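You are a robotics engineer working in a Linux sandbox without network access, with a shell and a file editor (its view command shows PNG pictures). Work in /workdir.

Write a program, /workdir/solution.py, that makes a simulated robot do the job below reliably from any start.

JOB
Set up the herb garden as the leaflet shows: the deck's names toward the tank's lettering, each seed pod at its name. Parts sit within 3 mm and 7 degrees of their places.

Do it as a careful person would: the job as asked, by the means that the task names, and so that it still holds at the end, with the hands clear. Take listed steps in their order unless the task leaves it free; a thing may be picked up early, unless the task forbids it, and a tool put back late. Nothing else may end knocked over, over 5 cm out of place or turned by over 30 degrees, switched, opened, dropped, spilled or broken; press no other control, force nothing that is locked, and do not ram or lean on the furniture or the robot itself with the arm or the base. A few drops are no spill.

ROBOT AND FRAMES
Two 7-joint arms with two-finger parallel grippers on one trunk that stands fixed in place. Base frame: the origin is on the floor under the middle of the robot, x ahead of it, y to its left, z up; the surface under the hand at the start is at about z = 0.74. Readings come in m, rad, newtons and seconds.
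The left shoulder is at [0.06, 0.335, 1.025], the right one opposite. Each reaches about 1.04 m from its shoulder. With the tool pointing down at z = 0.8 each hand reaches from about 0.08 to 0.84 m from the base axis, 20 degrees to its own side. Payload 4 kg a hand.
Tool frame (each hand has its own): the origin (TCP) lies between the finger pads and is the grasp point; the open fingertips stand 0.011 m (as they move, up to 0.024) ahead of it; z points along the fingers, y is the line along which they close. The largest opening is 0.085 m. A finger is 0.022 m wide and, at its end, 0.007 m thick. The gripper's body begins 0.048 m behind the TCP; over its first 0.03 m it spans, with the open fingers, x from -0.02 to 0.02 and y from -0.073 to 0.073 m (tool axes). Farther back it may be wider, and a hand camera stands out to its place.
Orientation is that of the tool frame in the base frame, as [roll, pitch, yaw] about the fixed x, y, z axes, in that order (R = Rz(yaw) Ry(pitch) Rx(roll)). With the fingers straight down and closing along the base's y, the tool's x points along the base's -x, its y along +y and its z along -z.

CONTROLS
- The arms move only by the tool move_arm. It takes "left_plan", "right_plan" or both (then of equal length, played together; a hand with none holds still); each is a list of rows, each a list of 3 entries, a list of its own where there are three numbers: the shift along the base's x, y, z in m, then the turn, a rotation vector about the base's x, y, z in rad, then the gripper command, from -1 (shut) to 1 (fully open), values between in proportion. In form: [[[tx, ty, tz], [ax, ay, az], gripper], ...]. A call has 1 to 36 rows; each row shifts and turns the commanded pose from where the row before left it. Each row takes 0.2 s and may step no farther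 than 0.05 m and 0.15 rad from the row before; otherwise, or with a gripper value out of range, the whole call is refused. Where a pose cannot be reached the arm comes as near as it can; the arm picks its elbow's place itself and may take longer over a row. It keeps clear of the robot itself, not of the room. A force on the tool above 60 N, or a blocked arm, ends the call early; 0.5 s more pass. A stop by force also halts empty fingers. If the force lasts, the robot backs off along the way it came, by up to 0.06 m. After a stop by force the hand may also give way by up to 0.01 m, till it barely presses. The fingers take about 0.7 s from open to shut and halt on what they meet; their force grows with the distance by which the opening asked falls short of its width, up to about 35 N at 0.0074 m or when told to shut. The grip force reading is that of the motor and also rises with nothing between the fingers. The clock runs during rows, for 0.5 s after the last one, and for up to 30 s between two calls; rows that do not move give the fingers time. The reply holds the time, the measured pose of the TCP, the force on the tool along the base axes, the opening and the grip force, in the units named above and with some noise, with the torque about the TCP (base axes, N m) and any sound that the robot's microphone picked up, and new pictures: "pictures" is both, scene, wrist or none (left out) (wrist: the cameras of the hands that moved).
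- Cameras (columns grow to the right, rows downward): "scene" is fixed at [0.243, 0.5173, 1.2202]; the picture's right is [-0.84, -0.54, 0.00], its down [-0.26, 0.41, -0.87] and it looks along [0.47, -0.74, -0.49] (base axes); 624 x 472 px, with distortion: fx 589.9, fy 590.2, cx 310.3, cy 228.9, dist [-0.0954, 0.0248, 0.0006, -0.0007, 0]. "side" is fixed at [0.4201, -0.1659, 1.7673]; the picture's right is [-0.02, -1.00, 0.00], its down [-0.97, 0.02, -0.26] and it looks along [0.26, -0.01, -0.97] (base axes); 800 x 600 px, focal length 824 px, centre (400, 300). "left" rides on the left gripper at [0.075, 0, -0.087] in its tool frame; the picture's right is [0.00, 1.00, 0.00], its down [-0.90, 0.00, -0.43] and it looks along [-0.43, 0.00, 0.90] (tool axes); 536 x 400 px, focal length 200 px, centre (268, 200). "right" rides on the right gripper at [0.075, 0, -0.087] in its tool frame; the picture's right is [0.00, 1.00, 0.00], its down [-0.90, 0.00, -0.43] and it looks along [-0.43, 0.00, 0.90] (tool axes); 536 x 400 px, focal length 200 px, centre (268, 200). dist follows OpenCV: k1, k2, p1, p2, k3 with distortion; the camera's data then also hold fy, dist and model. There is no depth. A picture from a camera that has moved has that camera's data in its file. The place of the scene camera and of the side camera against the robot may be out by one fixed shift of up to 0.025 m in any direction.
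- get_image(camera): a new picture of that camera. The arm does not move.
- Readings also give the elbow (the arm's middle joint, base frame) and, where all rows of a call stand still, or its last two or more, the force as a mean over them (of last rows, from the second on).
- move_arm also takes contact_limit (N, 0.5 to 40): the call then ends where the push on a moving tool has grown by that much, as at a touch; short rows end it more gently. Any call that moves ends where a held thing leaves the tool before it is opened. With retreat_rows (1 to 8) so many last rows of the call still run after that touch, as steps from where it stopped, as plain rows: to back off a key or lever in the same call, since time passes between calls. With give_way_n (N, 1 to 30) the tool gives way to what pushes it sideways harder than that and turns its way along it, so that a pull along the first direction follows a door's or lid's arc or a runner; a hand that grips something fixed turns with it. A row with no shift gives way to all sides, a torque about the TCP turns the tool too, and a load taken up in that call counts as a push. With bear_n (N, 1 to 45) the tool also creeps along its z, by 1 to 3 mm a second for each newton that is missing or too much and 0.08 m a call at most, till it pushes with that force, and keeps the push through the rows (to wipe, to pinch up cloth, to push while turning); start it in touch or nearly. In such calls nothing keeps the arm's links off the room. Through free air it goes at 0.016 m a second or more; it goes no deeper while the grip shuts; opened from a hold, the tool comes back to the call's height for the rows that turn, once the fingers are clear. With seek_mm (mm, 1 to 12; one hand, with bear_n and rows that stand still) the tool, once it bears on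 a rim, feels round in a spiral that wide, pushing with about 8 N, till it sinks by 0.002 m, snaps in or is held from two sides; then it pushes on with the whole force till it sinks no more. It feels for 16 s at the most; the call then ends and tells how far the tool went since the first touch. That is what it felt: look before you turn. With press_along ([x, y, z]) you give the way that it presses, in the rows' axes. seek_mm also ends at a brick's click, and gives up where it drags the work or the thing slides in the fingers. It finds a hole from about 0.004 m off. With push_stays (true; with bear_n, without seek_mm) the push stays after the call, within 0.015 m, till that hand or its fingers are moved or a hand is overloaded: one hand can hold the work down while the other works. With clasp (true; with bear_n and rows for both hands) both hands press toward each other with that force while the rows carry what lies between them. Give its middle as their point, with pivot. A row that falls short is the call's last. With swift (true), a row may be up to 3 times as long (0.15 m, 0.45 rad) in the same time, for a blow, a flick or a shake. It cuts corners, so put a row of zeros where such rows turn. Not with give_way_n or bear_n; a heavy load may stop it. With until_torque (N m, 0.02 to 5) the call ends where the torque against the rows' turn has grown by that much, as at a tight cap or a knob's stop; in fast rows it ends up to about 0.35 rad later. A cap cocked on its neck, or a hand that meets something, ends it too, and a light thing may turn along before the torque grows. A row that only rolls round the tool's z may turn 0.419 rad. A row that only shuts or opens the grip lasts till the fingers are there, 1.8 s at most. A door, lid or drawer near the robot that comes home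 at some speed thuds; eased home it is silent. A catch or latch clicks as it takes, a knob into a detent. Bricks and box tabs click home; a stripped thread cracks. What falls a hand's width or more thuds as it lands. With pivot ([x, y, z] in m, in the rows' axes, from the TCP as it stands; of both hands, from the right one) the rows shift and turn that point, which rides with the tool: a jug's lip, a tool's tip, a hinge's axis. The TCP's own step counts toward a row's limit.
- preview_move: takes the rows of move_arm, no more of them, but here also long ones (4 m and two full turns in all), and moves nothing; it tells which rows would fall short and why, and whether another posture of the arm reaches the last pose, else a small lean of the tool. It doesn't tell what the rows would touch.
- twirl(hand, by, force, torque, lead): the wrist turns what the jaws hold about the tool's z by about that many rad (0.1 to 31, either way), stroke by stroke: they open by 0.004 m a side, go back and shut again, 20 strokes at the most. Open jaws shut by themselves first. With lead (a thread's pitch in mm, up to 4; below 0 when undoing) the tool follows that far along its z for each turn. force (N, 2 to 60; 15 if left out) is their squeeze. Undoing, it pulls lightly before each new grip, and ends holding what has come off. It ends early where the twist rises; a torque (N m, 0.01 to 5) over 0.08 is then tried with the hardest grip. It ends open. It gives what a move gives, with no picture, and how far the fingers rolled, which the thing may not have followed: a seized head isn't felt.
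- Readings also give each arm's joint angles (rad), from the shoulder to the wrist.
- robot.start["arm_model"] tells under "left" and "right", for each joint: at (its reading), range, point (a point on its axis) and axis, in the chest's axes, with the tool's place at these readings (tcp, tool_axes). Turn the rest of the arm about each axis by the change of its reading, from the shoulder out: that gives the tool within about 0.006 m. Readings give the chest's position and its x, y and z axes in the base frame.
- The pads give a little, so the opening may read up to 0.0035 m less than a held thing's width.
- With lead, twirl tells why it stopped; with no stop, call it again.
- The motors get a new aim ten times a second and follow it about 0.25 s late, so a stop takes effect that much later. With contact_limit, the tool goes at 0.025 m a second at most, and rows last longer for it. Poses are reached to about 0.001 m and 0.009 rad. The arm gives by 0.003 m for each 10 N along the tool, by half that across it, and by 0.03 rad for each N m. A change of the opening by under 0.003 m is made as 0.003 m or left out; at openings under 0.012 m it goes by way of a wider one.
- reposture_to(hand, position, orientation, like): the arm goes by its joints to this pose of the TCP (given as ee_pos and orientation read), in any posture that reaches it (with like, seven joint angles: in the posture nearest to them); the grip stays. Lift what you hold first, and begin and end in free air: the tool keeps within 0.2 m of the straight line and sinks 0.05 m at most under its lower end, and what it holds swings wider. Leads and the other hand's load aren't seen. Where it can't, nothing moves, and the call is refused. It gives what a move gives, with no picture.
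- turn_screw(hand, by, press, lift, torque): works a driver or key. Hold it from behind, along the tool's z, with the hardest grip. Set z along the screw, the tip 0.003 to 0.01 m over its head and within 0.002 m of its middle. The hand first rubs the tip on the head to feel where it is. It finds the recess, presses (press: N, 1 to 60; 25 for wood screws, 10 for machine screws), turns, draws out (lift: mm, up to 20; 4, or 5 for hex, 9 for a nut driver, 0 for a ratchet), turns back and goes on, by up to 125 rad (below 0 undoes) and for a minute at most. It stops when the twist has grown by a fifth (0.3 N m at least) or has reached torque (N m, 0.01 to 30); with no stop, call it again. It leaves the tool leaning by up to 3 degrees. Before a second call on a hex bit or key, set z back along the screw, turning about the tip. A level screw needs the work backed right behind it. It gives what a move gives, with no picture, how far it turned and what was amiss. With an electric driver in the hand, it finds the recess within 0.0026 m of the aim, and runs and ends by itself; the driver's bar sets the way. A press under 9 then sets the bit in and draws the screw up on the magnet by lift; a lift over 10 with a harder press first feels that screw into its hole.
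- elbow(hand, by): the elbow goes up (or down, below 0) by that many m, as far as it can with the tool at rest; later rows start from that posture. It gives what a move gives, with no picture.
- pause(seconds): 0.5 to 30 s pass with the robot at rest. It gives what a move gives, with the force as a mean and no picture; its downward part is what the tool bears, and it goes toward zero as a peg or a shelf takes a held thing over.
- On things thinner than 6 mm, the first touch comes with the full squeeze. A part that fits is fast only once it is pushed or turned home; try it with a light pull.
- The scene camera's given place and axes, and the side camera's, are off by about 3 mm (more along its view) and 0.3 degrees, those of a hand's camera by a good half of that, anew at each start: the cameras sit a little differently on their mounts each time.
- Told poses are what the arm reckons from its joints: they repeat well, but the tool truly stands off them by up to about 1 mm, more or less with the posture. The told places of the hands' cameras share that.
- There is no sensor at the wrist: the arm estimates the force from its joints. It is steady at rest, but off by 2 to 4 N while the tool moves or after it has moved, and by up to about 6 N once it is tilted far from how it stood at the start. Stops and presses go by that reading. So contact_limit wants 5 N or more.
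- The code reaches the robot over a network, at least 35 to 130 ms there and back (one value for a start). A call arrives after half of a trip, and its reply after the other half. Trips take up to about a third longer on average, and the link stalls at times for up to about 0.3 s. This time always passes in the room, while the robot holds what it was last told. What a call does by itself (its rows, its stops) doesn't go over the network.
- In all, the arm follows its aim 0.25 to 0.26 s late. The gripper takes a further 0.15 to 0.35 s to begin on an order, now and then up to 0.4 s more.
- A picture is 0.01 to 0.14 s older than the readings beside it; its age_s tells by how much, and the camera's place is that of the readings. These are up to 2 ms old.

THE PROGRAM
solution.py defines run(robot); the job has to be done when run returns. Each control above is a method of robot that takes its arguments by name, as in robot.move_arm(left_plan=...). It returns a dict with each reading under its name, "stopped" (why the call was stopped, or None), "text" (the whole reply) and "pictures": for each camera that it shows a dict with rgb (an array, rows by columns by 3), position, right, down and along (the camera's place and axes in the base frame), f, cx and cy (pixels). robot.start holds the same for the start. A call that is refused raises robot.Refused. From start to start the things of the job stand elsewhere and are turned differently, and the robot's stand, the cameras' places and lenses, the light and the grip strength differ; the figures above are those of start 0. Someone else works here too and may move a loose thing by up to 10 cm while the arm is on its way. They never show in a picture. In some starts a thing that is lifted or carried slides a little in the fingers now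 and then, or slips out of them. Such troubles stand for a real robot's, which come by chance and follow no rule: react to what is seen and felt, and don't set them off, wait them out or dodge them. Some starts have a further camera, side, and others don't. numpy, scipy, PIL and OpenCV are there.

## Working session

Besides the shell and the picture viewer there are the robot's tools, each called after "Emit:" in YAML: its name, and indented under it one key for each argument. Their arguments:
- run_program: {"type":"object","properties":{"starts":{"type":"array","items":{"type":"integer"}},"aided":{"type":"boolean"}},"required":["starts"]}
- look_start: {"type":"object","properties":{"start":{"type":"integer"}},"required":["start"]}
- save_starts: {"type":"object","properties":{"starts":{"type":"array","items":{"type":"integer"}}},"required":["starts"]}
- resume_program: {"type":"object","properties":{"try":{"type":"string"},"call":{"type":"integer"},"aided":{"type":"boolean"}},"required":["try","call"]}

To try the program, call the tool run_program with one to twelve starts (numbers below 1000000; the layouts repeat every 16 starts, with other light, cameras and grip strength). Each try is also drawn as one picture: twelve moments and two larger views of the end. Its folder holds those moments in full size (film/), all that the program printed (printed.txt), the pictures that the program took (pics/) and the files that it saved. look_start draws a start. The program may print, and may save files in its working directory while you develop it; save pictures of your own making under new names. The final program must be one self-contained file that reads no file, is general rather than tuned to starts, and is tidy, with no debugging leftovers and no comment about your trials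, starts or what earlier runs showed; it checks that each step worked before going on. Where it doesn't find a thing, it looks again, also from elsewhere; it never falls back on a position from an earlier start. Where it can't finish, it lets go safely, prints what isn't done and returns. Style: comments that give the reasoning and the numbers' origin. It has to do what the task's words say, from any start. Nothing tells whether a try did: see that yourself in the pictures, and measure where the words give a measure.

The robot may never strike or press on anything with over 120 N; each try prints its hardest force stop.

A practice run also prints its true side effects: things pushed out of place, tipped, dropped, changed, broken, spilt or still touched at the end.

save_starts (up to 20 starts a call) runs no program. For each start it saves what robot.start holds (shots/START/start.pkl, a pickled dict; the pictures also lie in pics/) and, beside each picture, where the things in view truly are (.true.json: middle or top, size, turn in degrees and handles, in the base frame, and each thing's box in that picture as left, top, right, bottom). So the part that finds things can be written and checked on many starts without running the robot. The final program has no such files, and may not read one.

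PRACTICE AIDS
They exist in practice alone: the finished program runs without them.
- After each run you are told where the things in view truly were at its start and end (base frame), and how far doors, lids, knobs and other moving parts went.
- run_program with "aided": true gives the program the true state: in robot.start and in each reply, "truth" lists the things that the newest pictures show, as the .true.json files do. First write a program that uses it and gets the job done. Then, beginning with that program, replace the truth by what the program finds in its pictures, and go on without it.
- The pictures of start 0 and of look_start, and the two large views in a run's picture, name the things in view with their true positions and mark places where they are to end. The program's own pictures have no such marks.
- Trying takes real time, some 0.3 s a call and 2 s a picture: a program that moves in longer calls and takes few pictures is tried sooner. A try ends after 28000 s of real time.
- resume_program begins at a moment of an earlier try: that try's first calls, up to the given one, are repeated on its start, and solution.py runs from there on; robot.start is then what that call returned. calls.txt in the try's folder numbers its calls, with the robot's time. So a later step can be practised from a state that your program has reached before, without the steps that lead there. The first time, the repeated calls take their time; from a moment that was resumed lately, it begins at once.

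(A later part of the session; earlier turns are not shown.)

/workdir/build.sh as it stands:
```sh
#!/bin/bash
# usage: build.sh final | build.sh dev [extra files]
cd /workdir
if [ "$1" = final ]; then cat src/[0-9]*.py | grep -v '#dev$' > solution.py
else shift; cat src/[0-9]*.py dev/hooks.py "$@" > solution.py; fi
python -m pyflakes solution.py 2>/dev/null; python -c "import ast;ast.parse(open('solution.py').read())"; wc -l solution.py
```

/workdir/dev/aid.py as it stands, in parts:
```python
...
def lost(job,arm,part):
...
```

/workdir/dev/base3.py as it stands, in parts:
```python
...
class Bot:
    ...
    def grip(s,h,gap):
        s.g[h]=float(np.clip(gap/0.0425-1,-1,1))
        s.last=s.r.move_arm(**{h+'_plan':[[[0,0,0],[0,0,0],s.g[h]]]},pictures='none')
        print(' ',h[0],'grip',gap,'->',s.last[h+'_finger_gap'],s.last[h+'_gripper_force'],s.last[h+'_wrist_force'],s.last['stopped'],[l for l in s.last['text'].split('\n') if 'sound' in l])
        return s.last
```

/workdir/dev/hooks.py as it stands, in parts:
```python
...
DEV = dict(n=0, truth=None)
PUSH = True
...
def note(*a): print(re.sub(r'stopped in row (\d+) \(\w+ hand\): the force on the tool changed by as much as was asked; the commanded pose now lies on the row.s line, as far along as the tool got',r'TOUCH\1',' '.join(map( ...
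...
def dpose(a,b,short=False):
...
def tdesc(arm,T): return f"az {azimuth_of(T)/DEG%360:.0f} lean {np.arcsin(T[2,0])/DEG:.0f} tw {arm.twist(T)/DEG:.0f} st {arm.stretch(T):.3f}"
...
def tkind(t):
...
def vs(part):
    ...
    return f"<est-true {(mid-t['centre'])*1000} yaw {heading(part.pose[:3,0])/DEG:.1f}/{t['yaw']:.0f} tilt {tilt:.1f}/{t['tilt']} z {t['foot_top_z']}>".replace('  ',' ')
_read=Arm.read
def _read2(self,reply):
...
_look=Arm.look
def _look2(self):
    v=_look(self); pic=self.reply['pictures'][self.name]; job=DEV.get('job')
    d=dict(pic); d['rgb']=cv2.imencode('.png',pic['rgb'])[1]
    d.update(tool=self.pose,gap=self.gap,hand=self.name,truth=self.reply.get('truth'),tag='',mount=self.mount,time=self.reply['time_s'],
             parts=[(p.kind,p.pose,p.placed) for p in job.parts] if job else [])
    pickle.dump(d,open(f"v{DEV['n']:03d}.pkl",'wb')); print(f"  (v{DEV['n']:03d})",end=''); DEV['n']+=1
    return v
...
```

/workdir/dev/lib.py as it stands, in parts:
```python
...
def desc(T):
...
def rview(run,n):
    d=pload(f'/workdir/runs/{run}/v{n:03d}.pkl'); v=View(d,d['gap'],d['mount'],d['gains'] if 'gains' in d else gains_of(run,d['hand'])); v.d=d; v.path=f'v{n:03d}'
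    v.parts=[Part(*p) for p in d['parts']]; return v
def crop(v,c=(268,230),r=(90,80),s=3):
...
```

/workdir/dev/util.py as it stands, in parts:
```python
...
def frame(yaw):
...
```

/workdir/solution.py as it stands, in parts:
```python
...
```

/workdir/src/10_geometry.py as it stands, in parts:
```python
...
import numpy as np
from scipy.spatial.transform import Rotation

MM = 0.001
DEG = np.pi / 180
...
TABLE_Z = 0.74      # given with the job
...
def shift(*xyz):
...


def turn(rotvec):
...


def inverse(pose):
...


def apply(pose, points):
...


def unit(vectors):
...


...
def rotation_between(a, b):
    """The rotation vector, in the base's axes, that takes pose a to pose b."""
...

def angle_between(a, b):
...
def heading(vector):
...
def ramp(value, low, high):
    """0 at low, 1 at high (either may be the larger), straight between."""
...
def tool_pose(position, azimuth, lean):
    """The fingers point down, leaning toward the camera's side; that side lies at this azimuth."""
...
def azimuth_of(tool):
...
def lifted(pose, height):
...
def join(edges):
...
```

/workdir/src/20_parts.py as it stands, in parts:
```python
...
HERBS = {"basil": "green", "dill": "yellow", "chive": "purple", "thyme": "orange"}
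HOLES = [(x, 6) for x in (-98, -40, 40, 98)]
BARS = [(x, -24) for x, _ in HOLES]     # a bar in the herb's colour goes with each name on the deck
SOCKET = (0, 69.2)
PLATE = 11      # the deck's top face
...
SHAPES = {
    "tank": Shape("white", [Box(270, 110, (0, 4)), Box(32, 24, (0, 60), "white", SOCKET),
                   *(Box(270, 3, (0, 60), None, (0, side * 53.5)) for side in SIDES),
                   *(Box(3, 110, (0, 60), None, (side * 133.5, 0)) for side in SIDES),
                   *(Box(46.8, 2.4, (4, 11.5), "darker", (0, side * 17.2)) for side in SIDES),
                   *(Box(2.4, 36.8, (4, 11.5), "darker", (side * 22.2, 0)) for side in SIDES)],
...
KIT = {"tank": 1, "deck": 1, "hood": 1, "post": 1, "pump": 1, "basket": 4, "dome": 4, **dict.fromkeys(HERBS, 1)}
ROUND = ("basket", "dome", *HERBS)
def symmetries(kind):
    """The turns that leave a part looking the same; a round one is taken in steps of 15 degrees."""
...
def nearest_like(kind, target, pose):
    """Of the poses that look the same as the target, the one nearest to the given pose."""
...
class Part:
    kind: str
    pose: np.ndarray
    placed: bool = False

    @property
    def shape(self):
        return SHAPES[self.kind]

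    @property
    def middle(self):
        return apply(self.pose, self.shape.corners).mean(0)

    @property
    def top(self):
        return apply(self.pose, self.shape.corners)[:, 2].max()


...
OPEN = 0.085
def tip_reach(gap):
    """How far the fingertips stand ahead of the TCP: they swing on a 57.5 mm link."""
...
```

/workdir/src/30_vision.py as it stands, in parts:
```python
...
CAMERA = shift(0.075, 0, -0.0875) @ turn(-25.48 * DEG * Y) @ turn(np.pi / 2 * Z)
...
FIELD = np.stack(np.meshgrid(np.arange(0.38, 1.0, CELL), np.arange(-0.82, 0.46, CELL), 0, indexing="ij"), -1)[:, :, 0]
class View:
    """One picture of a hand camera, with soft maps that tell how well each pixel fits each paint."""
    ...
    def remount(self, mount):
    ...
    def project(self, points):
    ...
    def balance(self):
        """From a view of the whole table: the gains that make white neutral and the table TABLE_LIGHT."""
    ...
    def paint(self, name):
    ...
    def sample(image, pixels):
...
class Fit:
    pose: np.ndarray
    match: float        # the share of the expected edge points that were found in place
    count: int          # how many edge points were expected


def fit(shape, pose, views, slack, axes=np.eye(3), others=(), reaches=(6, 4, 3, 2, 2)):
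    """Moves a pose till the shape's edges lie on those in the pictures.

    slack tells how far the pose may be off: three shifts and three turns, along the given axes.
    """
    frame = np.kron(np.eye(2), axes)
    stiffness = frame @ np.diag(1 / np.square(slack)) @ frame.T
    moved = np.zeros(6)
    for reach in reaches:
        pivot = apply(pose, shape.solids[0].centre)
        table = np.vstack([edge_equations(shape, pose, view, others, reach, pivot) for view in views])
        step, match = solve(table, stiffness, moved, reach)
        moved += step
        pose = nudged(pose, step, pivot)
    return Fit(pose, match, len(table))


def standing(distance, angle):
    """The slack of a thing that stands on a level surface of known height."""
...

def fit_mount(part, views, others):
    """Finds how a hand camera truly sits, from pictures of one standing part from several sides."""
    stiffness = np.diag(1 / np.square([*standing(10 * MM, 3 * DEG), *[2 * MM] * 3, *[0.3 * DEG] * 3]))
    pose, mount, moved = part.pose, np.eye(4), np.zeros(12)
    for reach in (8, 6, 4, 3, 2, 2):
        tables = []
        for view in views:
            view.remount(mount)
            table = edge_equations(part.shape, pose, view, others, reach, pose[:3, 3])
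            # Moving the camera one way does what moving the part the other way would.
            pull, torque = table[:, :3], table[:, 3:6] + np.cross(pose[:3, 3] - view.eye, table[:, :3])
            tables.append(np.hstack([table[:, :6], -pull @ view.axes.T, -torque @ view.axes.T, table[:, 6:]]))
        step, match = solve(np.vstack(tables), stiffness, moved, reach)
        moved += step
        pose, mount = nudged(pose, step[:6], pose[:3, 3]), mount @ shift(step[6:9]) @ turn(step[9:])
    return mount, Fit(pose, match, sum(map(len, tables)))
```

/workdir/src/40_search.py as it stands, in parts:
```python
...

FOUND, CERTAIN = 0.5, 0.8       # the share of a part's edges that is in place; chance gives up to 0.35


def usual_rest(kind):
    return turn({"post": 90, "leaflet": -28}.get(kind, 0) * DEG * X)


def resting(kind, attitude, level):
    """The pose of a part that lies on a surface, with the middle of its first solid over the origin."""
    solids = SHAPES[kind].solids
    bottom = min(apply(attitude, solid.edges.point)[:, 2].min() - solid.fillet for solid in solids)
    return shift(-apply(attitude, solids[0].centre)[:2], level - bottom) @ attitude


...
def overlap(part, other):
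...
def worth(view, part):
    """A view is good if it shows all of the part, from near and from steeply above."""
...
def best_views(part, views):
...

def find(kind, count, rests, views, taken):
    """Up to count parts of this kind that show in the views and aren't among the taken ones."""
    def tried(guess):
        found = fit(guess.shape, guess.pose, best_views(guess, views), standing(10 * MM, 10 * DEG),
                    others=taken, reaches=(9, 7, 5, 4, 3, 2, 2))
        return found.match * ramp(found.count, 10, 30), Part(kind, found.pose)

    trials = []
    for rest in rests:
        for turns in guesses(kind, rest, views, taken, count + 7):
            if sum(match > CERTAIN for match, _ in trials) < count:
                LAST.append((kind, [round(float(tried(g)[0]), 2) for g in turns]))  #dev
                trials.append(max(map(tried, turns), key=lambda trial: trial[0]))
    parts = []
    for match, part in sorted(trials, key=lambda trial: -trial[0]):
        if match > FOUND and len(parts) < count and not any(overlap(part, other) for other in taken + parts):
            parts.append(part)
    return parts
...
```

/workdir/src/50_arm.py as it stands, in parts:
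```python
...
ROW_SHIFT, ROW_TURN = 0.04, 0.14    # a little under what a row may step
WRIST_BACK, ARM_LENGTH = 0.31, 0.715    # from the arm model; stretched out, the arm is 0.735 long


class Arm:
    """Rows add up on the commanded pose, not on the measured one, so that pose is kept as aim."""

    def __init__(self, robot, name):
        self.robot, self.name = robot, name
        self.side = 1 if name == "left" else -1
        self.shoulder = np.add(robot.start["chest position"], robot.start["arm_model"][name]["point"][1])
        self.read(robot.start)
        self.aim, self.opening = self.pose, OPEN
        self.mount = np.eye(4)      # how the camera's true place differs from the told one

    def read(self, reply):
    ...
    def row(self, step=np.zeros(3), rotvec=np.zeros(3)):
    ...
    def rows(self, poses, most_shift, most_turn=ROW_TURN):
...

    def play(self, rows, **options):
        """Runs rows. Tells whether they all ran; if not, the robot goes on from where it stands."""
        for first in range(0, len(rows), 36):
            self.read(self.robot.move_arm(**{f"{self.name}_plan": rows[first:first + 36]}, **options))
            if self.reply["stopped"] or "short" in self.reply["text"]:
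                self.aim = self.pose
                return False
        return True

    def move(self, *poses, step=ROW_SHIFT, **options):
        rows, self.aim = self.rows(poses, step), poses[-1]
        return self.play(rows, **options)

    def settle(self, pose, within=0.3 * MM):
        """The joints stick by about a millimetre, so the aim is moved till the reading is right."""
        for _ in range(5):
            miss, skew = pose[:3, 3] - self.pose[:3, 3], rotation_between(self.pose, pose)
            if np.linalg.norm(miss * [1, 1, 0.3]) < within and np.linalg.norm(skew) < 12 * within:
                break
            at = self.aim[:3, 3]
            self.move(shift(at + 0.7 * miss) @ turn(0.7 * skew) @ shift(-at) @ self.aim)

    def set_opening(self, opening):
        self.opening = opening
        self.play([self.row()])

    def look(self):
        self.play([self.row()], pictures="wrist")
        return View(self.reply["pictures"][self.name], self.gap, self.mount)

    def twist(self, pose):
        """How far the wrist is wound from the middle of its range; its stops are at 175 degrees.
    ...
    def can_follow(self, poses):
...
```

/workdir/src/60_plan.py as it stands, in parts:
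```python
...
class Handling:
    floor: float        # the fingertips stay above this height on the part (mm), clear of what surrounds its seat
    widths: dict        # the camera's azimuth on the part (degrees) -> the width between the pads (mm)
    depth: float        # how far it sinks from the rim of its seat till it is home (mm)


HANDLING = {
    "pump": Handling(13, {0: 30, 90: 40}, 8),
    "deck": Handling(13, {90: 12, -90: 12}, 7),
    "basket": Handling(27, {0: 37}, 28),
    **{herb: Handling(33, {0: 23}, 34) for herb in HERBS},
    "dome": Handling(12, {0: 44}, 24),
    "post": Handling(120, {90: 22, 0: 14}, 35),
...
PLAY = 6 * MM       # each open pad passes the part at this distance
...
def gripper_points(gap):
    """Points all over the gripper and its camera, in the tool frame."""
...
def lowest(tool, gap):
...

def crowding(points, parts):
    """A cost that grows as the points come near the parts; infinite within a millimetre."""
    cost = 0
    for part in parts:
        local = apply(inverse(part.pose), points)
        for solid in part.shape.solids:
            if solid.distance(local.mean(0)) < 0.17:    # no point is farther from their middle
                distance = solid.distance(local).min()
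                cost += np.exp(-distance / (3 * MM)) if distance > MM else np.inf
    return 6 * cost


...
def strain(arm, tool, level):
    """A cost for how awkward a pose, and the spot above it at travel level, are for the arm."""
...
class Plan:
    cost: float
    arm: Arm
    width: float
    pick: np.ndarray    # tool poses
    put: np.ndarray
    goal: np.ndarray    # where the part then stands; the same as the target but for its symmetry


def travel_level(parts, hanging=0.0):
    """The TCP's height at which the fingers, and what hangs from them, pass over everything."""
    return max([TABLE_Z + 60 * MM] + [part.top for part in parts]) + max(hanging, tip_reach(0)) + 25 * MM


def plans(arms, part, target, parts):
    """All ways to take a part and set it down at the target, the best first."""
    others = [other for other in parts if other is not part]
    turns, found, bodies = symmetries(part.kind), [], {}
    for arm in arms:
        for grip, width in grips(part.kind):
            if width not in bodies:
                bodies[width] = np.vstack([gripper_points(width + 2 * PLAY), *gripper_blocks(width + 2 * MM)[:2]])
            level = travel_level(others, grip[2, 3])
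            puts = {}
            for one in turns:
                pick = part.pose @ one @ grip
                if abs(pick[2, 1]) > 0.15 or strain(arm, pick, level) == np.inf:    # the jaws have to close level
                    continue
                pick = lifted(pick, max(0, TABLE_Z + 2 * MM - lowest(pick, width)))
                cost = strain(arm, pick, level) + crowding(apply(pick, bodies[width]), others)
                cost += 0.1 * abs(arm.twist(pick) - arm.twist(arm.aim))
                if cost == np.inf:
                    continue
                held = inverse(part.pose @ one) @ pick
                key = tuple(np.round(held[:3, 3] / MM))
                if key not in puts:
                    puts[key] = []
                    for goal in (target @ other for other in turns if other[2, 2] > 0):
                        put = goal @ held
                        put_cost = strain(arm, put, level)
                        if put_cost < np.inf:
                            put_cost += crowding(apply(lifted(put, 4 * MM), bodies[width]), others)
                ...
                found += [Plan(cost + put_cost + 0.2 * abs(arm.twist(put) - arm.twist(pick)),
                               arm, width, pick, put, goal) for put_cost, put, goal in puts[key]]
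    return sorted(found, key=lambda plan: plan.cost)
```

```bash
cd /workdir && python - <<'E'
import re
p='src/20_parts.py'; s=open(p).read()
s=s.replace('''    pose: np.ndarray
    placed: bool = False
''','''    pose: np.ndarray
''')
s=s.replace('''    @property
    def top(self):
        return apply(self.pose, self.shape.corners)[:, 2].max()
''','''    @property
    def top(self):
        return apply(self.pose, self.shape.corners)[:, 2].max()

    @property
    def bottom(self):
        return min(apply(self.pose, solid.edges.point)[:, 2].min() - solid.fillet for solid in self.shape.solids)
''')
open(p,'w').write(s)

p='src/30_vision.py'; s=open(p).read()
s=s.replace('''def fit(shape, pose, views, slack, axes=np.eye(3), others=(), reaches=(6, 4, 3, 2, 2)):
    """Moves a pose till the shape's edges lie on those in the pictures.

    slack tells how far the pose may be off: three shifts and three turns, along the given axes.
    """''','''def fit(shape, pose, views, slack, others=(), reaches=(6, 4, 3, 2, 2), axes=np.eye(3), hinge=None):
    """Moves a pose till the shape's edges lie on those in the pictures.

    slack tells how far the pose may be off: three shifts and three turns, along the given axes and
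    about the hinge, a point on the shape. reaches are the search widths of the rounds, in pixels.
    """''')
s=s.replace("pivot = apply(pose, shape.solids[0].centre)\n        table = np.vstack([edge","pivot = apply(pose, shape.solids[0].centre if hinge is None else hinge)\n        table = np.vstack([edge")
s=s.replace('''def fit_mount(''','''def afloat(distance, angle):
    return np.repeat([distance, angle], 3)


def fit_mount(''')
s=s.replace('''    count: int          # how many edge points were expected
''','''    count: int          # how many edge points were expected

    @property
    def score(self):
        """The match, but a few points prove nothing."""
        return self.match * ramp(self.count, 10, 30)
''')
open(p,'w').write(s)

p='src/40_search.py'; s=open(p).read()
a=s.index('def find(')
s=s[:a]+'''def find(kind, rests, views, taken):
    """The best fit of a part of this kind, in any of the resting poses, that isn't one of the taken."""
    best = Fit(np.eye(4), 0, 0)
    for rest in rests:
        for turns in guesses(kind, rest, views, taken, 8):
            for guess in turns:
                found = fit(guess.shape, guess.pose, best_views(guess, views), standing(10 * MM, 10 * DEG), taken,
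                            (9, 7, 5, 4, 3, 2, 2))
                if found.score > best.score and not any(overlap(Part(kind, found.pose), other) for other in taken):
                    best = found
            if best.score > CERTAIN:
                return best
    return best
'''
s=s.replace('''def usual_rest(kind):
    return turn({"post": 90, "leaflet": -28}.get(kind, 0) * DEG * X)


def resting(kind, attitude, level):
    """The pose of a part that lies on a surface, with the middle of its first solid over the origin."""
    solids = SHAPES[kind].solids
    bottom = min(apply(attitude, solid.edges.point)[:, 2].min() - solid.fillet for solid in solids)
    return shift(-apply(attitude, solids[0].centre)[:2], level - bottom) @ attitude
''','''# The ways in which a part can lie on a flat surface, as turns in degrees; the usual one first.
# A basket on its side rests on its flange and its foot, so it is 9 degrees from level.
ATTITUDES = {"post": [90 * X, 90 * Y], "pump": [0 * X, 90 * X, 90 * Y], "basket": [0 * X, 81 * X, 180 * X],
             **dict.fromkeys(("dome", *HERBS), [0 * X, 90 * X, 180 * X]), "leaflet": [-29 * X]}


def resting(kind, level):
    """The poses of a part that lies on a surface, with the middle of its first solid over the origin."""
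    parts = [Part(kind, turn(attitude * DEG)) for attitude in ATTITUDES.get(kind, [0 * X])]
    return [shift(-apply(part.pose, part.shape.solids[0].centre)[:2], level - part.bottom) @ part.pose
            for part in parts]
''')
s=s.replace("chance gives up to 0.35\n\n\n# The ways","chance gives up to 0.35\n\n# The ways")
open(p,'w').write(s)

p='src/50_arm.py'; s=open(p).read()
s=s.replace('''class Arm:
''','''class Setback(Exception):
    """Something went otherwise than planned, and the step has to be begun anew."""


class Arm:
''')
s=s.replace('''        self.mount = np.eye(4)      # how the camera's true place differs from the told one
''','''        self.held_gap = None        # the opening on the part in the hand
        self.mount = np.eye(4)      # how the camera's true place differs from the told one
        self.gains = View(robot.start["pictures"][name], self.gap).balance()
''')
a=s.index('    def play('); b=s.index('    def settle(')
s=s[:a]+'''    def play(self, rows, **options):
        """Runs rows. Tells whether they all ran; if not, the robot goes on from where it stands."""
        for first in range(0, len(rows), 36):
            self.read(self.robot.move_arm(**{f"{self.name}_plan": rows[first:first + 36]}, **options))
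            stopped = self.reply["stopped"] or "short" in self.reply["text"]
            if stopped:
                self.aim = self.pose
            if self.held_gap and self.gap < self.held_gap - 1.2 * MM:
                self.held_gap = None
                raise Setback("it left the fingers")
            if stopped:
                return False
        return True

    def move(self, *poses, step=ROW_SHIFT):
        rows, self.aim = self.rows(poses, step), poses[-1]
        if not self.play(rows):
            raise Setback(f"the {self.name} arm didn't get where it was sent")

    def feel(self, pose, step):
        """Moves till the tool is there or touches something. Tells whether it got there."""
        rows, self.aim = self.rows([pose], step), pose
        return self.play(rows, contact_limit=TOUCH)

    def rise(self, level):
        self.move(lifted(self.aim, max(0, level - self.aim[2, 3])), step=20 * MM)

'''+s[b:]
s=s.replace('''        self.opening = opening
        self.play([self.row()])
''','''        self.opening, self.held_gap = opening, None
        self.play([self.row()])
''')
s=s.replace("self.gap, self.mount)","self.gap, self.mount, self.gains)")
s=s.replace("WRIST_BACK, ARM","TOUCH = 8       # N; the force reading wanders by 2 to 4 N while the tool moves\nWRIST_BACK, ARM")
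open(p,'w').write(s)

p='src/60_plan.py'; s=open(p).read()
s=s.replace('''    depth: float        # how far it sinks from the rim of its seat till it is home (mm)
''','''    depth: float        # how far it sinks from the rim of its seat till it is home (mm)
    squeeze: float = 85     # how much less than the width the jaws are asked for (mm); 85 is all they have
''')
s=s.replace('''"dome": Handling(12, {0: 44}, 24),''','''"dome": Handling(12, {0: 44}, 10, 3),       # a full grip flattens it, and it won't go over the basket''')
s=s.replace('''def crowding(points, parts):
    """A cost that grows as the points come near the parts; infinite within a millimetre."""
    cost = 0
    for part in parts:
        local = apply(inverse(part.pose), points)
        for solid in part.shape.solids:
            if solid.distance(local.mean(0)) < 0.17:    # no point is farther from their middle
                distance = solid.distance(local).min()
''','''def crowding(points, parts):
    """A cost that grows as the points come near the parts; infinite within a millimetre."""
    cost = 0
    for part in parts:
        local = apply(inverse(part.pose), points)
        for solid in part.shape.solids:
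            if solid.distance(local.mean(0)) < 0.17:    # no point is farther from their middle
                distance = solid.distance(local).min() - (part.kind == "leaflet") * 8 * MM      # roughly placed
''')
s=s.replace('''    return max([TABLE_Z + 60 * MM] + [part.top for part in parts]) + max(hanging, tip_reach(0)) + 25 * MM''',
'''    tops = [part.top for part in parts if part.kind != "leaflet"]       # that stands behind all the rest
    return max([TABLE_Z + 60 * MM] + tops) + max(hanging, tip_reach(0)) + 25 * MM''')
s=s.replace("TABLE_Z + 2 * MM - lowest(pick, width)","bottom + 2 * MM - lowest(pick, width)")
s=s.replace("    turns, found, bodies = symmetries(part.kind), [], {}","    turns, bottom, found, bodies = symmetries(part.kind), part.bottom, [], {}")
s=s.replace('''    pick: np.ndarray    # tool poses
    put: np.ndarray
    goal: np.ndarray    # where the part then stands; the same as the target but for its symmetry
''','''    start: np.ndarray   # the part's poses, each the twin by symmetry that goes with the grip
    goal: np.ndarray
    grip: np.ndarray    # the tool's pose on the part

    @property
    def pick(self):
        return self.start @ self.grip

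    @property
    def put(self):
        return self.goal @ self.grip
''')
s=s.replace("arm, width, pick, put, goal) for","arm, width, part.pose @ one, goal, held) for")
s+='''

def viewpoints(arm, point, parts):
    """Three tool poses from which the camera sees a point from well apart."""
    level, body, options = travel_level(parts), gripper_points(OPEN), []
    ray = unit(CAMERA[:3, 2] - 0.25 * CAMERA[:3, 1])        # passes well clear of the fingertips
    for azimuth in np.arange(0, 360, 30) * DEG:
        for lean in np.array([-12, 10, 35]) * DEG:
            tool = tool_pose(point, azimuth, lean) @ shift(-CAMERA[:3, 3])
            sight = tool[:3, :3] @ ray
            tool = shift(-sight * max(0.2, (level - tool[2, 3]) / -sight[2])) @ tool
            cost = 0.3 * strain(arm, tool, level) + crowding(apply(tool, body), parts)
            if cost < np.inf and np.hypot(*tool[:2, 3]) > 0.35:
                options.append((cost, sight, tool))
    chosen = []
    for _ in options[:3]:
        chosen.append(min(options, key=lambda option: option[0] - 4 * min(
            [1] + [np.linalg.norm(option[1] - sight) for _, sight, _ in chosen])))
    return sorted((tool for _, _, tool in chosen), key=arm.twist)
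'''
open(p,'w').write(s)
E
cat > src/65_bench.py <<'E'


# ---------------------------------------------------------------- what stands where

@dataclass(eq=False)
class Seat:
    """A place in the finished garden."""
    kind: str
    under: "Seat" = None
    offset: tuple = (0, 0, 0)       # mm, on the part in the seat under it
    part: Part = None
    failures: list = field(default_factory=list)    # the plans that have gone wrong

    @property
    def pose(self):
        return self.under.part.pose @ shift(np.array(self.offset) * MM)

    def holds(self, pose):
        """Whether a part at this pose is home: as near as the job asks, give or take the seat's play."""
        home = nearest_like(self.kind, self.pose, pose)
        hinge = SHAPES[self.kind].corners.mean(0) * Z
        off = apply(pose, hinge) - apply(home, hinge)
        return np.linalg.norm(off[:2]) < 3.5 * MM and abs(off[2]) < 3 * MM and angle_between(home, pose) < 7 * DEG


def leaflet_order(herbs):
    """The seats in the order of the leaflet's steps; herbs are the names on the deck, left to right."""
    tank = Seat("tank")
    deck, post = Seat("deck", tank, (0, 0, 53)), Seat("post", tank, (*SOCKET, 25))
    baskets = [Seat("basket", deck, (*hole, PLATE - 28)) for hole in HOLES]
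    pods = [Seat(herb, basket, (0, 0, 4)) for herb, basket in zip(herbs, baskets)]
    domes = [Seat("dome", basket, (0, 0, 28)) for basket in baskets]
    return [tank, Seat("pump", tank, (0, 0, 4)), deck, *baskets, *pods, *domes, post, Seat("hood", post, (0, 0, 136))]


def read_herbs(deck, views):
    """The herbs in the order of the coloured bars that go with the names on the deck."""
    bars = apply(deck.pose, np.array([[(x + along, y, PLATE) for along in (-15, 0, 15)] for x, y in BARS]) * MM)
    votes = [sum(view.sample(view.paint(colour) * view.free, view.project(bars)).sum(1) for view in views)
             for colour in HERBS.values()]
    _, order = linear_sum_assignment(np.transpose(votes), maximize=True)
    return [list(HERBS)[index] for index in order]


class Bench:
    """Keeps track of the parts. A lost one keeps its last pose, and its seat till it is found elsewhere."""

    def __init__(self):
        self.parts, self.seats = [], []
        self.lost = [Part(kind, shift(FIELD.mean((0, 1)) + TABLE_Z * Z)) for kind in KIT for _ in range(KIT[kind])]

    def but(self, part):
        return [other for other in self.parts if other is not part]

    def seat_of(self, part):
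        return next((seat for seat in self.seats if seat.part is part), None)

    def loose(self, kind):
        return [part for part in self.parts if part.kind == kind and not self.seat_of(part)]

    def riders(self, part):
        """All that sits in or on a part."""
        above = [seat.part for seat in self.seats if seat.part and seat.under and seat.under.part is part]
        return above + [rider for other in above for rider in self.riders(other)]

    @property
    def landmark(self):
        """The part that tells best where the garden is: the deck once it is on, else the tank."""
        seated = {seat.kind: seat.part for seat in self.seats if seat.part}
        return seated.get("deck", seated.get("tank"))

    def level(self):
        return travel_level(self.parts + self.lost)

    def shift_part(self, part, pose):
        change = pose @ inverse(part.pose)
        moved = self.seats[0].part if part is self.landmark else part
        for other in [moved, *self.riders(moved)]:
            other.pose = change @ other.pose

    def doubt(self, part):
        if part in self.parts:
            self.parts.remove(part)
            self.lost.append(part)

    def accept(self, part):
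        self.lost.remove(part)
        self.parts.append(part)

    def unseat(self, part):
        for other in [part, *self.riders(part)] if self.seat_of(part) else []:
            self.seat_of(other).part = None
            if other is not part:
                self.doubt(other)

    def refit(self, part, views, play):
        """Fits a part that stands about where it is believed to; play is in m."""
        reaches = (9, 7, 5, 4, 3, 2, 2) if play > 4 * MM else (4, 3, 2, 2)
        found = fit(part.shape, part.pose, views, standing(play, play / 0.06), self.but(part), reaches)
        note(" refit", part.kind, f"m{found.match:.2f} n{found.count}", dpose(part.pose, found.pose), vs(Part(part.kind, found.pose)))  #dev
        if found.score > FOUND:
            self.shift_part(part, found.pose)
        return found

    def review(self, views):
        """Doubts each part that these views ought to show and don't."""
        for part in list(self.parts):
            shown = [view for view in best_views(part, views) if worth(view, part) > 2.5]
            if shown and part.kind != "leaflet" and (part is self.landmark or not self.riders(part)):
                found = fit(part.shape, part.pose, shown, standing(2 * MM, 2 * DEG), self.but(part), (4, 3, 2))
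                if found.count > 30 and found.match < 0.35:
                    note(" DOUBT", part.kind, f"m{found.match:.2f} n{found.count}", vs(part))  #dev
                    self.doubt(part)

    def search(self, views):
        """Looks for the lost parts in these views."""
        for part in sorted(self.lost, key=lambda part: list(SHAPES).index(part.kind)):
            seat = self.seat_of(part)
            if part is self.landmark:       # all that is assembled moves with it
                found = find(part.kind, resting(part.kind, part.bottom)[:1], views, self.off_garden())
                if found.score > FOUND:
                    self.shift_part(part, found.pose)
            else:
                found = self.near_seat(seat, views) if seat else Fit(part.pose, 0, 0)
                if found.score < CERTAIN and not (found.score > FOUND and seat.holds(found.pose)):
                    found = max(found, self.anywhere(part, views), key=lambda one: one.score)
                if found.score > FOUND:
                    self.settle(part, found.pose, views)
            note(" search", part.kind, f"m{found.match:.2f} n{found.count}", "seated" * bool(self.seat_of(part)), vs(Part(part.kind, found.pose)))  #dev
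            if found.score > FOUND:
                self.accept(part)

    def off_garden(self):
        return [part for part in self.parts if not self.seat_of(part)]

    def near_seat(self, seat, views):
        """The best fit of a part that is in its seat, or has stuck on the way in."""
        guesses = [Part(seat.kind, lifted(seat.pose, height * MM)) for height in range(0, HANDLING[seat.kind].depth + 7, 7)]
        return max((fit(guess.shape, guess.pose, best_views(guess, views), afloat(4 * MM, 4 * DEG), self.parts,
                        (7, 5, 4, 3, 2, 2)) for guess in guesses), key=lambda found: found.score)

    def anywhere(self, part, views):
        """The best fit of a part that lies on the table, in the tank or on the deck."""
        levels = [TABLE_Z] + [other.pose[2, 3] + {"tank": 4, "deck": PLATE}[other.kind] * MM
                              for other in self.parts if other.kind in ("tank", "deck") and self.seats]
        rests = [rest for level in levels for rest in resting(part.kind, level)]
        found = find(part.kind, rests, views, self.parts)
        if 0.3 < found.score < CERTAIN:     # it may lean on something
            leaning = fit(part.shape, found.pose, best_views(Part(part.kind, found.pose), views),
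                          afloat(6 * MM, 10 * DEG), self.parts, (7, 6, 5, 4, 3, 2, 2))
            if leaning.score > found.score + 0.15:
                return leaning
        return found

    def settle(self, part, pose, views):
        """Takes a found pose. In a seat only the post and the hood on it have play enough to lean."""
        seat = self.seat_of(part)
        if not (seat and seat.holds(pose)):
            self.unseat(part)
        elif part.kind not in ("post", "hood"):
            pose = fit(part.shape, seat.pose, views, standing(2 * MM, 2 * DEG), self.parts).pose
        else:
            slack = [0.3 * MM, 0.3 * MM, 0.01 * MM, 1 * DEG, 1 * DEG, 1 * DEG]
            pose = fit(part.shape, seat.pose, views, slack, self.parts, hinge=20 * MM * Z).pose
        part.pose = pose
E
cat > src/70_job.py <<'E'


# ---------------------------------------------------------------- the job

TRIES = 8       # for each part
# Where the hands go to picture the table: each view takes in about 0.5 by 0.3 m.
SURVEY = {"left": ((0.44, 0.18), (0.62, 0.18), (0.60, -0.03), (0.44, -0.03)),
          "right": ((0.44, -0.26), (0.62, -0.26), (0.62, -0.50), (0.44, -0.50))}


class Job:
    def __init__(self, robot):
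        self.right, self.left = self.arms = Arm(robot, "right"), Arm(robot, "left")
        self.bench = Bench()

    # ------------------------------------------------------------ getting about and looking

    def park(self, arm):
        spot = np.array([0.42, 0.40 * arm.side, 1.02])
        if np.linalg.norm(arm.aim[:3, 3] - spot) > 0.03:
            rest = tool_pose(spot, azimuth_of(arm.aim) - 0.5 * arm.twist(arm.aim), 0)
            arm.move(*arm.route(arm.aim, rest, self.bench.level()))

    def make_way(self, arm):
        self.park(self.left if arm is self.right else self.right)

    def look_from(self, arm, tools):
        """Pictures from those of the tool poses that the arm can reach."""
        self.make_way(arm)
        views = []
        for tool in tools:
            route = arm.route(arm.aim, tool, self.bench.level())
            if arm.can_follow(route):
                arm.move(*route)
                views.append(arm.look())
        return views

    def survey(self, arm, aside=0.0):
        height = max(TABLE_Z + 0.2, self.bench.level())
        return self.look_from(arm, [tool_pose((x, y + aside * arm.side, height), 0, 22 * DEG)
                                    for x, y in SURVEY[arm.name]])

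    def look_around(self, point):
        arm = self.left if point[1] > -0.03 else self.right
        return self.look_from(arm, viewpoints(arm, point, self.bench.parts + self.bench.lost))

    def take_stock(self):
        """Looks for what is lost: round where it was last, then all over the table, then further out."""
        bench = self.bench
        for aside in (None, None, 0.0, 0.12):
            for part in list(bench.lost) if aside is None else bench.lost[:1]:
                if part in bench.lost:
                    views = (self.look_around(part.middle) if aside is None else
                             self.survey(self.left, aside) + self.survey(self.right, aside))
                    if views:
                        bench.review(views)
                        bench.search(views)
        for part in list(bench.lost):
            if bench.seat_of(part):
                print(f"The {part.kind} doesn't show well; as it is nowhere else, it is taken to be in its place.")
                bench.accept(part)

    def calibrate(self, arm, deck):
        """Finds how the arm's camera sits, from three sides of the deck. Returns the pictures."""
        for _ in range(3):
            views = self.look_from(arm, [tool_pose(deck.middle + 0.075 * Z, -arm.side * azimuth * DEG, lean * DEG)
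                                         for azimuth, lean in ((110, 0), (20, 18), (-70, 0))])
            mount, found = fit_mount(deck, views, self.bench.but(deck))
            note("mount", arm.name, desc(mount), round(found.match, 2), len(views), vs(Part("deck", found.pose)))  #dev
            if found.match > CERTAIN:
                arm.mount, deck.pose = mount, found.pose
                break
            found = find("deck", resting("deck", TABLE_Z), views[-1:], [])      # it was moved meanwhile
            if found.score > FOUND:
                deck.pose = found.pose
        return views

    def prepare(self):
        """Finds the kit, trues the cameras and reads the deck. Tells whether all is there."""
        bench = self.bench
        for aside in (0.0, 0.12):
            shots = [(arm, view) for arm in (self.left, self.right) for view in self.survey(arm, aside)]
            views = [view for _, view in shots]
            found = find("deck", resting("deck", TABLE_Z), views, [])
            if found.score > FOUND:
                break
        else:
            return False
        deck = next(part for part in bench.lost if part.kind == "deck")
        deck.pose = found.pose
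        bench.accept(deck)
        self.calibrate(self.right, deck)
        herbs = read_herbs(deck, self.calibrate(self.left, deck))
        for arm, view in shots:
            view.remount(arm.mount)
        bench.search(views)
        found = find("leaflet", resting("leaflet", TABLE_Z + 4 * MM), views, bench.parts)
        note(herbs, "leaflet", found.match, desc(found.pose))  #dev
        if found.score > FOUND and found.pose[0, 2] > 0:        # it leans away from the robot
            bench.parts.append(Part("leaflet", found.pose))
        self.take_stock()
        bench.seats = leaflet_order(herbs)
        bench.seats[0].part = next(iter(bench.loose("tank")), None)
        return not bench.lost

    # ------------------------------------------------------------ one part

    def choose(self, seat):
        """A loose part for the seat and the best plan that the arm can follow.

        Seats are filled from the left, so the part that is worst for the right arm goes first.
        """
        bench = self.bench
        for part in sorted(bench.loose(seat.kind), key=lambda part: -np.linalg.norm(part.middle - self.right.shoulder)):
            options = sorted(plans(self.arms, part, seat.pose, bench.parts), key=lambda plan: plan.cost + sum(
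                plan.arm is old.arm and angle_between(plan.put, old.put) < 20 * DEG for old in seat.failures))
            for plan in options[:20]:
                arm, level = plan.arm, travel_level(bench.but(part), plan.grip[2, 3])
                self.make_way(arm)
                if arm.can_follow(arm.route(arm.aim, plan.pick, level) + arm.route(plan.pick, plan.put, level)):
                    return part, plan
        return None, None

    def pick(self, part, plan):
        """Takes the part. Returns its pose in the tool's frame."""
        arm, bench = plan.arm, self.bench
        part.pose, arm.opening = plan.start, plan.width + 2 * PLAY
        arm.move(*arm.route(arm.aim, plan.pick, bench.level())[:-1])
        view = arm.look()
        if bench.refit(part, [view], 6 * MM).score <= FOUND:
            bench.doubt(part)
        bench.review([view])
        if bench.lost or np.linalg.norm(part.pose[:3, 3] - plan.start[:3, 3]) > 5 * MM:
            raise Setback("something has been moved")
        if not arm.feel(part.pose @ plan.grip, 10 * MM):
            raise Setback("the fingers met something")
        arm.settle(part.pose @ plan.grip, 0.6 * MM)
        if bench.refit(part, [arm.look()], 3 * MM).score < 0.35:
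            raise Setback("it isn't between the fingers")
        arm.settle(part.pose @ plan.grip, 0.6 * MM)
        arm.set_opening(max(0, plan.width - HANDLING[part.kind].squeeze * MM))
        note(" gap", arm.gap, arm.reply[arm.name + "_gripper_force"])  #dev
        if not plan.width - 2.7 * MM < arm.gap < plan.width + 2 * MM:
            raise Setback("the jaws didn't close on it as they should")
        arm.held_gap = arm.gap
        # The jaws centre the part and square it to the pads; along them it stays where it was seen.
        error = inverse(arm.pose) @ part.pose @ plan.grip
        return shift(error[:3, 3] * (X + Z)) @ turn(rotation_between(np.eye(4), error) * Y) @ inverse(plan.grip)

    def in_hand(self, arm, part, hold, view):
        part.pose = view.tool @ hold
        hinge = inverse(hold)[:3, 3]
        found = fit(part.shape, part.pose, [view], [3 * MM, 0.5 * MM, 2 * MM, 0.5 * DEG, 3 * DEG, 0.5 * DEG],
                    self.bench.but(part), axes=view.tool[:3, :3], hinge=hinge)
        note(" held", part.kind, f"m{found.match:.2f} n{found.count}", dpose(hold, inverse(view.tool) @ found.pose), vs(Part(part.kind, found.pose)), "was", vs(part, view.tool))  #dev
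        if found.count > 80 and found.match > 0.6 and part.kind not in ROUND:
            part.pose = found.pose
        return inverse(view.tool) @ part.pose

    def sight_seat(self, arm, part, hold, seat, play):
        """Looks at the seat and at the part in the hand. Returns the hold as it is now."""
        bench, view = self.bench, arm.look()
        hold = self.in_hand(arm, part, hold, view)
        landmark, before = bench.landmark, seat.pose
        found = bench.refit(landmark, [view], play)
        if found.count > 30 and found.match < 0.35:
            bench.doubt(landmark)
        if bench.lost or np.linalg.norm(seat.pose[:3, 3] - before[:3, 3]) > 10 * MM:
            raise Setback("the garden has been moved")
        if seat.under.part is not landmark and seat.under.kind != "post":
            bench.refit(seat.under.part, [view], 2 * MM)
        return hold

    def insert(self, arm, part, put, plan):
        """Lowers the part into its seat, trying all round the aim if it lands on the rim.

        Tells whether it went all the way; else it is far enough in to fall home.
        """
        depth = HANDLING[part.kind].depth * MM
        # Where the fingers would land on the deck before the part is home, it falls the last bit.
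        body, others = gripper_points(plan.width), self.bench.but(part)
        short = next((k * MM for k in range(6) if crowding(apply(lifted(put, (k - 0.5) * MM), body), others) < np.inf),
                     6 * MM)
        start = depth + 3 * MM
        for k in range(40):
            # A sunflower spiral: 1.2 mm between neighbours, which is less than any seat's play.
            above = shift(0.65 * MM * np.sqrt(k) * np.array([np.cos(2.4 * k), np.sin(2.4 * k)]), start) @ put
            arm.rise(above[2, 3])
            arm.move(above)
            arm.settle(above)
            arm.feel(lifted(arm.aim, (short or -4 * MM) - start), 2 * MM)
            high = arm.pose[2, 3] - put[2, 3]
            note(" down", k, f"short {short / MM:.0f}", dpose(put, arm.pose), vs(Part(part.kind, put @ inverse(plan.grip))))  #dev
            if high < max(depth / 2, short + 2 * MM) or high < depth - 12 * MM:
                return high < short + 2 * MM
            start = max(start, high + 3 * MM)
        raise Setback("it doesn't go in")

    def put(self, part, plan, hold, seat):
        arm, bench = plan.arm, self.bench
        level = travel_level(bench.but(part), plan.grip[2, 3])
        arm.rise(level)
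        hold = self.in_hand(arm, part, hold, arm.look())  #dev

        def over(height):
            return lifted(nearest_like(part.kind, seat.pose, plan.goal) @ inverse(hold), height)

        arm.move(*arm.route(arm.aim, over(0), level)[:-1])
        hold = self.sight_seat(arm, part, hold, seat, 6 * MM)
        above = over((HANDLING[part.kind].depth + 7) * MM)
        arm.move(lifted(above, max(0, level - above[2, 3])))
        if not arm.feel(above, 5 * MM):
            raise Setback("it met something on the way down")
        arm.settle(above)
        hold = self.sight_seat(arm, part, hold, seat, 2 * MM)
        home = self.insert(arm, part, over(0), plan)
        push(arm, part)  #dev
        part.pose, seat.part = nearest_like(part.kind, seat.pose, plan.goal), part
        arm.set_opening(plan.width + 8 * MM)
        arm.rise(bench.level())
        found = bench.refit(part, [arm.look()], 2 * MM)
        # One view can't tell how the post and the hood lean.
        if not (home and found.score > FOUND and seat.holds(found.pose)) or part.kind in ("post", "hood"):
            bench.doubt(part)

    def let_go(self, part, plan):
        """After a setback: what is still held goes back to where it was taken, and the hand withdraws."""
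        arm, bench = plan.arm, self.bench
        try:
            if arm.held_gap:
                level = travel_level(bench.but(part) + bench.lost, plan.grip[2, 3])
                arm.move(*arm.route(arm.aim, plan.pick, level)[:-1])
                arm.feel(plan.pick, 3 * MM)
        except Setback:
            pass
        if arm.gap < plan.width + 3 * MM:       # it was in the hand, so it is somewhere below
            part.pose = shift(arm.pose[:2, 3] - plan.pick[:2, 3], 0) @ plan.start
        arm.set_opening(plan.width + 2 * PLAY)
        bench.doubt(part)
        arm.rise(bench.level())

    def install(self, seat):
        """One go at filling a seat. Tells whether another is worth it."""
        part, plan = self.choose(seat)
        if not plan:
            return False
        note("==", part.kind, plan.arm.name, f"cost {plan.cost:.1f}", tdesc(plan.arm, plan.pick), "->", tdesc(plan.arm, plan.put), plan.arm.reply["time_s"])  #dev
        try:
            self.put(part, plan, self.pick(part, plan), seat)
        except Setback as setback:
            print(f"The {part.kind}: {setback}.")
            note(" SETBACK", vs(part))  #dev
            self.let_go(part, plan)
        self.take_stock()
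        if not seat.part:
            seat.failures.append(plan)
        return len(seat.failures) < TRIES

    # ------------------------------------------------------------ all parts

    def empty_seats(self):
        return [seat for seat in self.bench.seats if not seat.part]

    def assemble(self):
        if not self.prepare():
            print("Nothing is done. Not found:", ", ".join(part.kind for part in self.bench.lost))
            return
        while self.empty_seats() and self.install(self.empty_seats()[0]):
            pass

    def finish(self):
        missing = [seat.kind for seat in self.empty_seats()]
        if self.bench.seats:
            print("Not in place: " + ", ".join(missing) if missing else "The garden is set up.")
        for arm in self.arms:
            self.park(arm)


def run(robot):
    job = Job(robot)
    try:
        job.assemble()
    except (Setback, robot.Refused) as trouble:
        print(f"Stopped: {trouble}.")
    job.finish()
E
sed -i 's/^from scipy.spatial.transform import Rotation/from scipy.optimize import linear_sum_assignment\nfrom scipy.spatial.transform import Rotation/' src/10_geometry.py
python - <<'E'
p='/workdir/dev/hooks.py'; s=open(p).read()
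a=s.index('def vs('); b=s.index('_read=Arm.read')
s=s[:a]+'''def vs(part,tool=None):
    T=[t for t in DEV['truth'] or [] if tkind(t)==part.kind]
    if not T: return desc(part.pose)
    c=part.shape.corners; mid=apply(part.pose,(c.min(0)+c.max(0))/2)
    t=min(T,key=lambda t:np.linalg.norm(mid-t['centre']))
    tilt=np.degrees(np.arccos(np.clip(part.pose[2,2],-1,1))); e=mid-t['centre']
    if tool is not None and (np.linalg.norm(e)>2.6*MM or abs(t['tilt']-tilt)>2.5 and abs(180-t['tilt']-tilt)>2.5):
        return f"SLIDE tool {-tool[:3,:3].T@e*1000} tilt {tilt:.1f}/{t['tilt']}"
    return f"<{e*1000} yaw {heading(part.pose[:3,0])/DEG:.1f}/{t['yaw']:.0f} tilt {tilt:.1f}/{t['tilt']} z {t['foot_top_z'][0]}>".replace('  ',' ')
def push(arm,part):
    if not PUSH or part.kind not in('pump','deck','post','hood'): return
    p=arm.pose; arm.play([arm.row()]*10,bear_n=28,press_along=[0,0,-1]); arm.aim=arm.pose
    note(' PUSH',dpose(p,arm.pose),arm.force,vs(part)); arm.move(p)
'''+s[b:]
s=s.replace("mount=self.mount,time","mount=self.mount,gains=self.gains,held=self.held_gap,time").replace("[(p.kind,p.pose,p.placed) for p in job.parts] if job else []","[(p.kind,p.pose) for p in job.bench.parts],lost=[(p.kind,p.pose) for p in job.bench.lost],seats=[(s.kind,s.part.pose if s.part else None) for s in job.bench.seats]")
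s=s.replace("v=_look(self);","v=_look(self); v.n=DEV['n'];")
open(p,'w').write(s)
p='/workdir/dev/lib.py'; s=open(p).read()
s=s.replace("Part(*p) for","Part(*p[:2]) for"); open(p,'w').write(s)
E
./build.sh dev; tail -5 dev/hooks.py | cut -c1-100
```

```text
1446 solution.py
Job.__init__=_init2
_run=run
def run(robot):
    try: _run(robot)
    finally: print('-'*1500)
```

```bash
cd /workdir && python - <<'E'
p='src/40_search.py'; s=open(p).read()
a=s.index('def find(')
s=s[:a]+'''def find(kind, rests, views, taken):
    """The best fit of a part of this kind that isn't one of the taken; a later rest has to fit clearly better."""
    best = Fit(np.eye(4), 0, 0)
    for rest in rests:
        to_beat = best.score + 0.1
        for turns in guesses(kind, rest, views, taken, 8):
            for guess in turns:
                found = fit(guess.shape, guess.pose, best_views(guess, views), standing(10 * MM, 10 * DEG), taken,
                            (9, 7, 5, 4, 3, 2, 2))
                if found.score > to_beat and not any(overlap(Part(kind, found.pose), other) for other in taken):
                    best, to_beat = found, found.score
            if best.score > CERTAIN:
                return best
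    return best
'''
open(p,'w').write(s)
p='src/65_bench.py'; s=open(p).read()
s=s.replace('''    part: Part = None
''','''    part: Part = None
    felt_home: bool = False         # the part was felt to go all the way in
''')
s=s.replace('''            if part is self.landmark:       # all that is assembled moves with it
                found = find(part.kind, resting(part.kind, part.bottom)[:1], views, self.off_garden())
''','''            if part is self.landmark and not self.tank_stands_under(part, views):      # all was moved as one
                loose = [other for other in self.parts if not self.seat_of(other)]
                found = find(part.kind, resting(part.kind, part.bottom), views, loose)
''')
s=s.replace('''    def off_garden(self):
        return [part for part in self.parts if not self.seat_of(part)]
''','''    def tank_stands_under(self, part, views):
        tank = self.seats[0].part
        return part is not tank and fit(tank.shape, tank.pose, views, standing(2 * MM, 2 * DEG),
                                        self.but(tank) + [part]).score > 0.4
''')
open(p,'w').write(s)
p='src/70_job.py'; s=open(p).read()
s=s.replace('''        for part in list(bench.lost):
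            if bench.seat_of(part):
                print(f"The {part.kind} doesn't show well; as it is nowhere else, it is taken to be in its place.")
                bench.accept(part)
''','''        for seat in bench.seats:
            if seat.part in bench.lost and seat.felt_home:
                print(f"The {seat.kind} doesn't show well; it was felt to go home and is nowhere else.")
                bench.accept(seat.part)
            elif seat.part in bench.lost:
                bench.unseat(seat.part)
''')
s=s.replace('''        home = self.insert(arm, part, over(0), plan)
        push(arm, part)  #dev
        part.pose, seat.part = nearest_like(part.kind, seat.pose, plan.goal), part
''','''        seat.felt_home = self.insert(arm, part, over(0), plan)
        push(arm, part)  #dev
        part.pose = nearest_like(part.kind, seat.pose, plan.goal)
''')
s=s.replace('''        # One view can't tell how the post and the hood lean.
        if not (home and''','''        seat.part = part
        # One view can't tell how the post and the hood lean.
        if not (seat.felt_home and''')
s=s.replace('''    def let_go(self, part, plan):''','''    def let_go(self, part, plan, seat):''')
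s=s.replace('''plan.pick[:2, 3], 0) @ plan.start
''','''plan.pick[:2, 3], 0) @ plan.start
            if np.linalg.norm(arm.pose[:2, 3] - plan.put[:2, 3]) < 0.02:
                part.pose, seat.part, seat.felt_home = plan.goal, part, False
''')
s=s.replace("self.let_go(part, plan)","self.let_go(part, plan, seat)")
s=s.replace('''        self.take_stock()
        if not seat.part:''','''        self.take_stock()
        if not seat.part:''')
s=s.replace("while self.empty_seats() and self.install(self.empty_seats()[0]):","while self.empty_seats() and not self.bench.lost and self.install(self.empty_seats()[0]):")
open(p,'w').write(s)
E
./build.sh dev
```

```text
1456 solution.py
```

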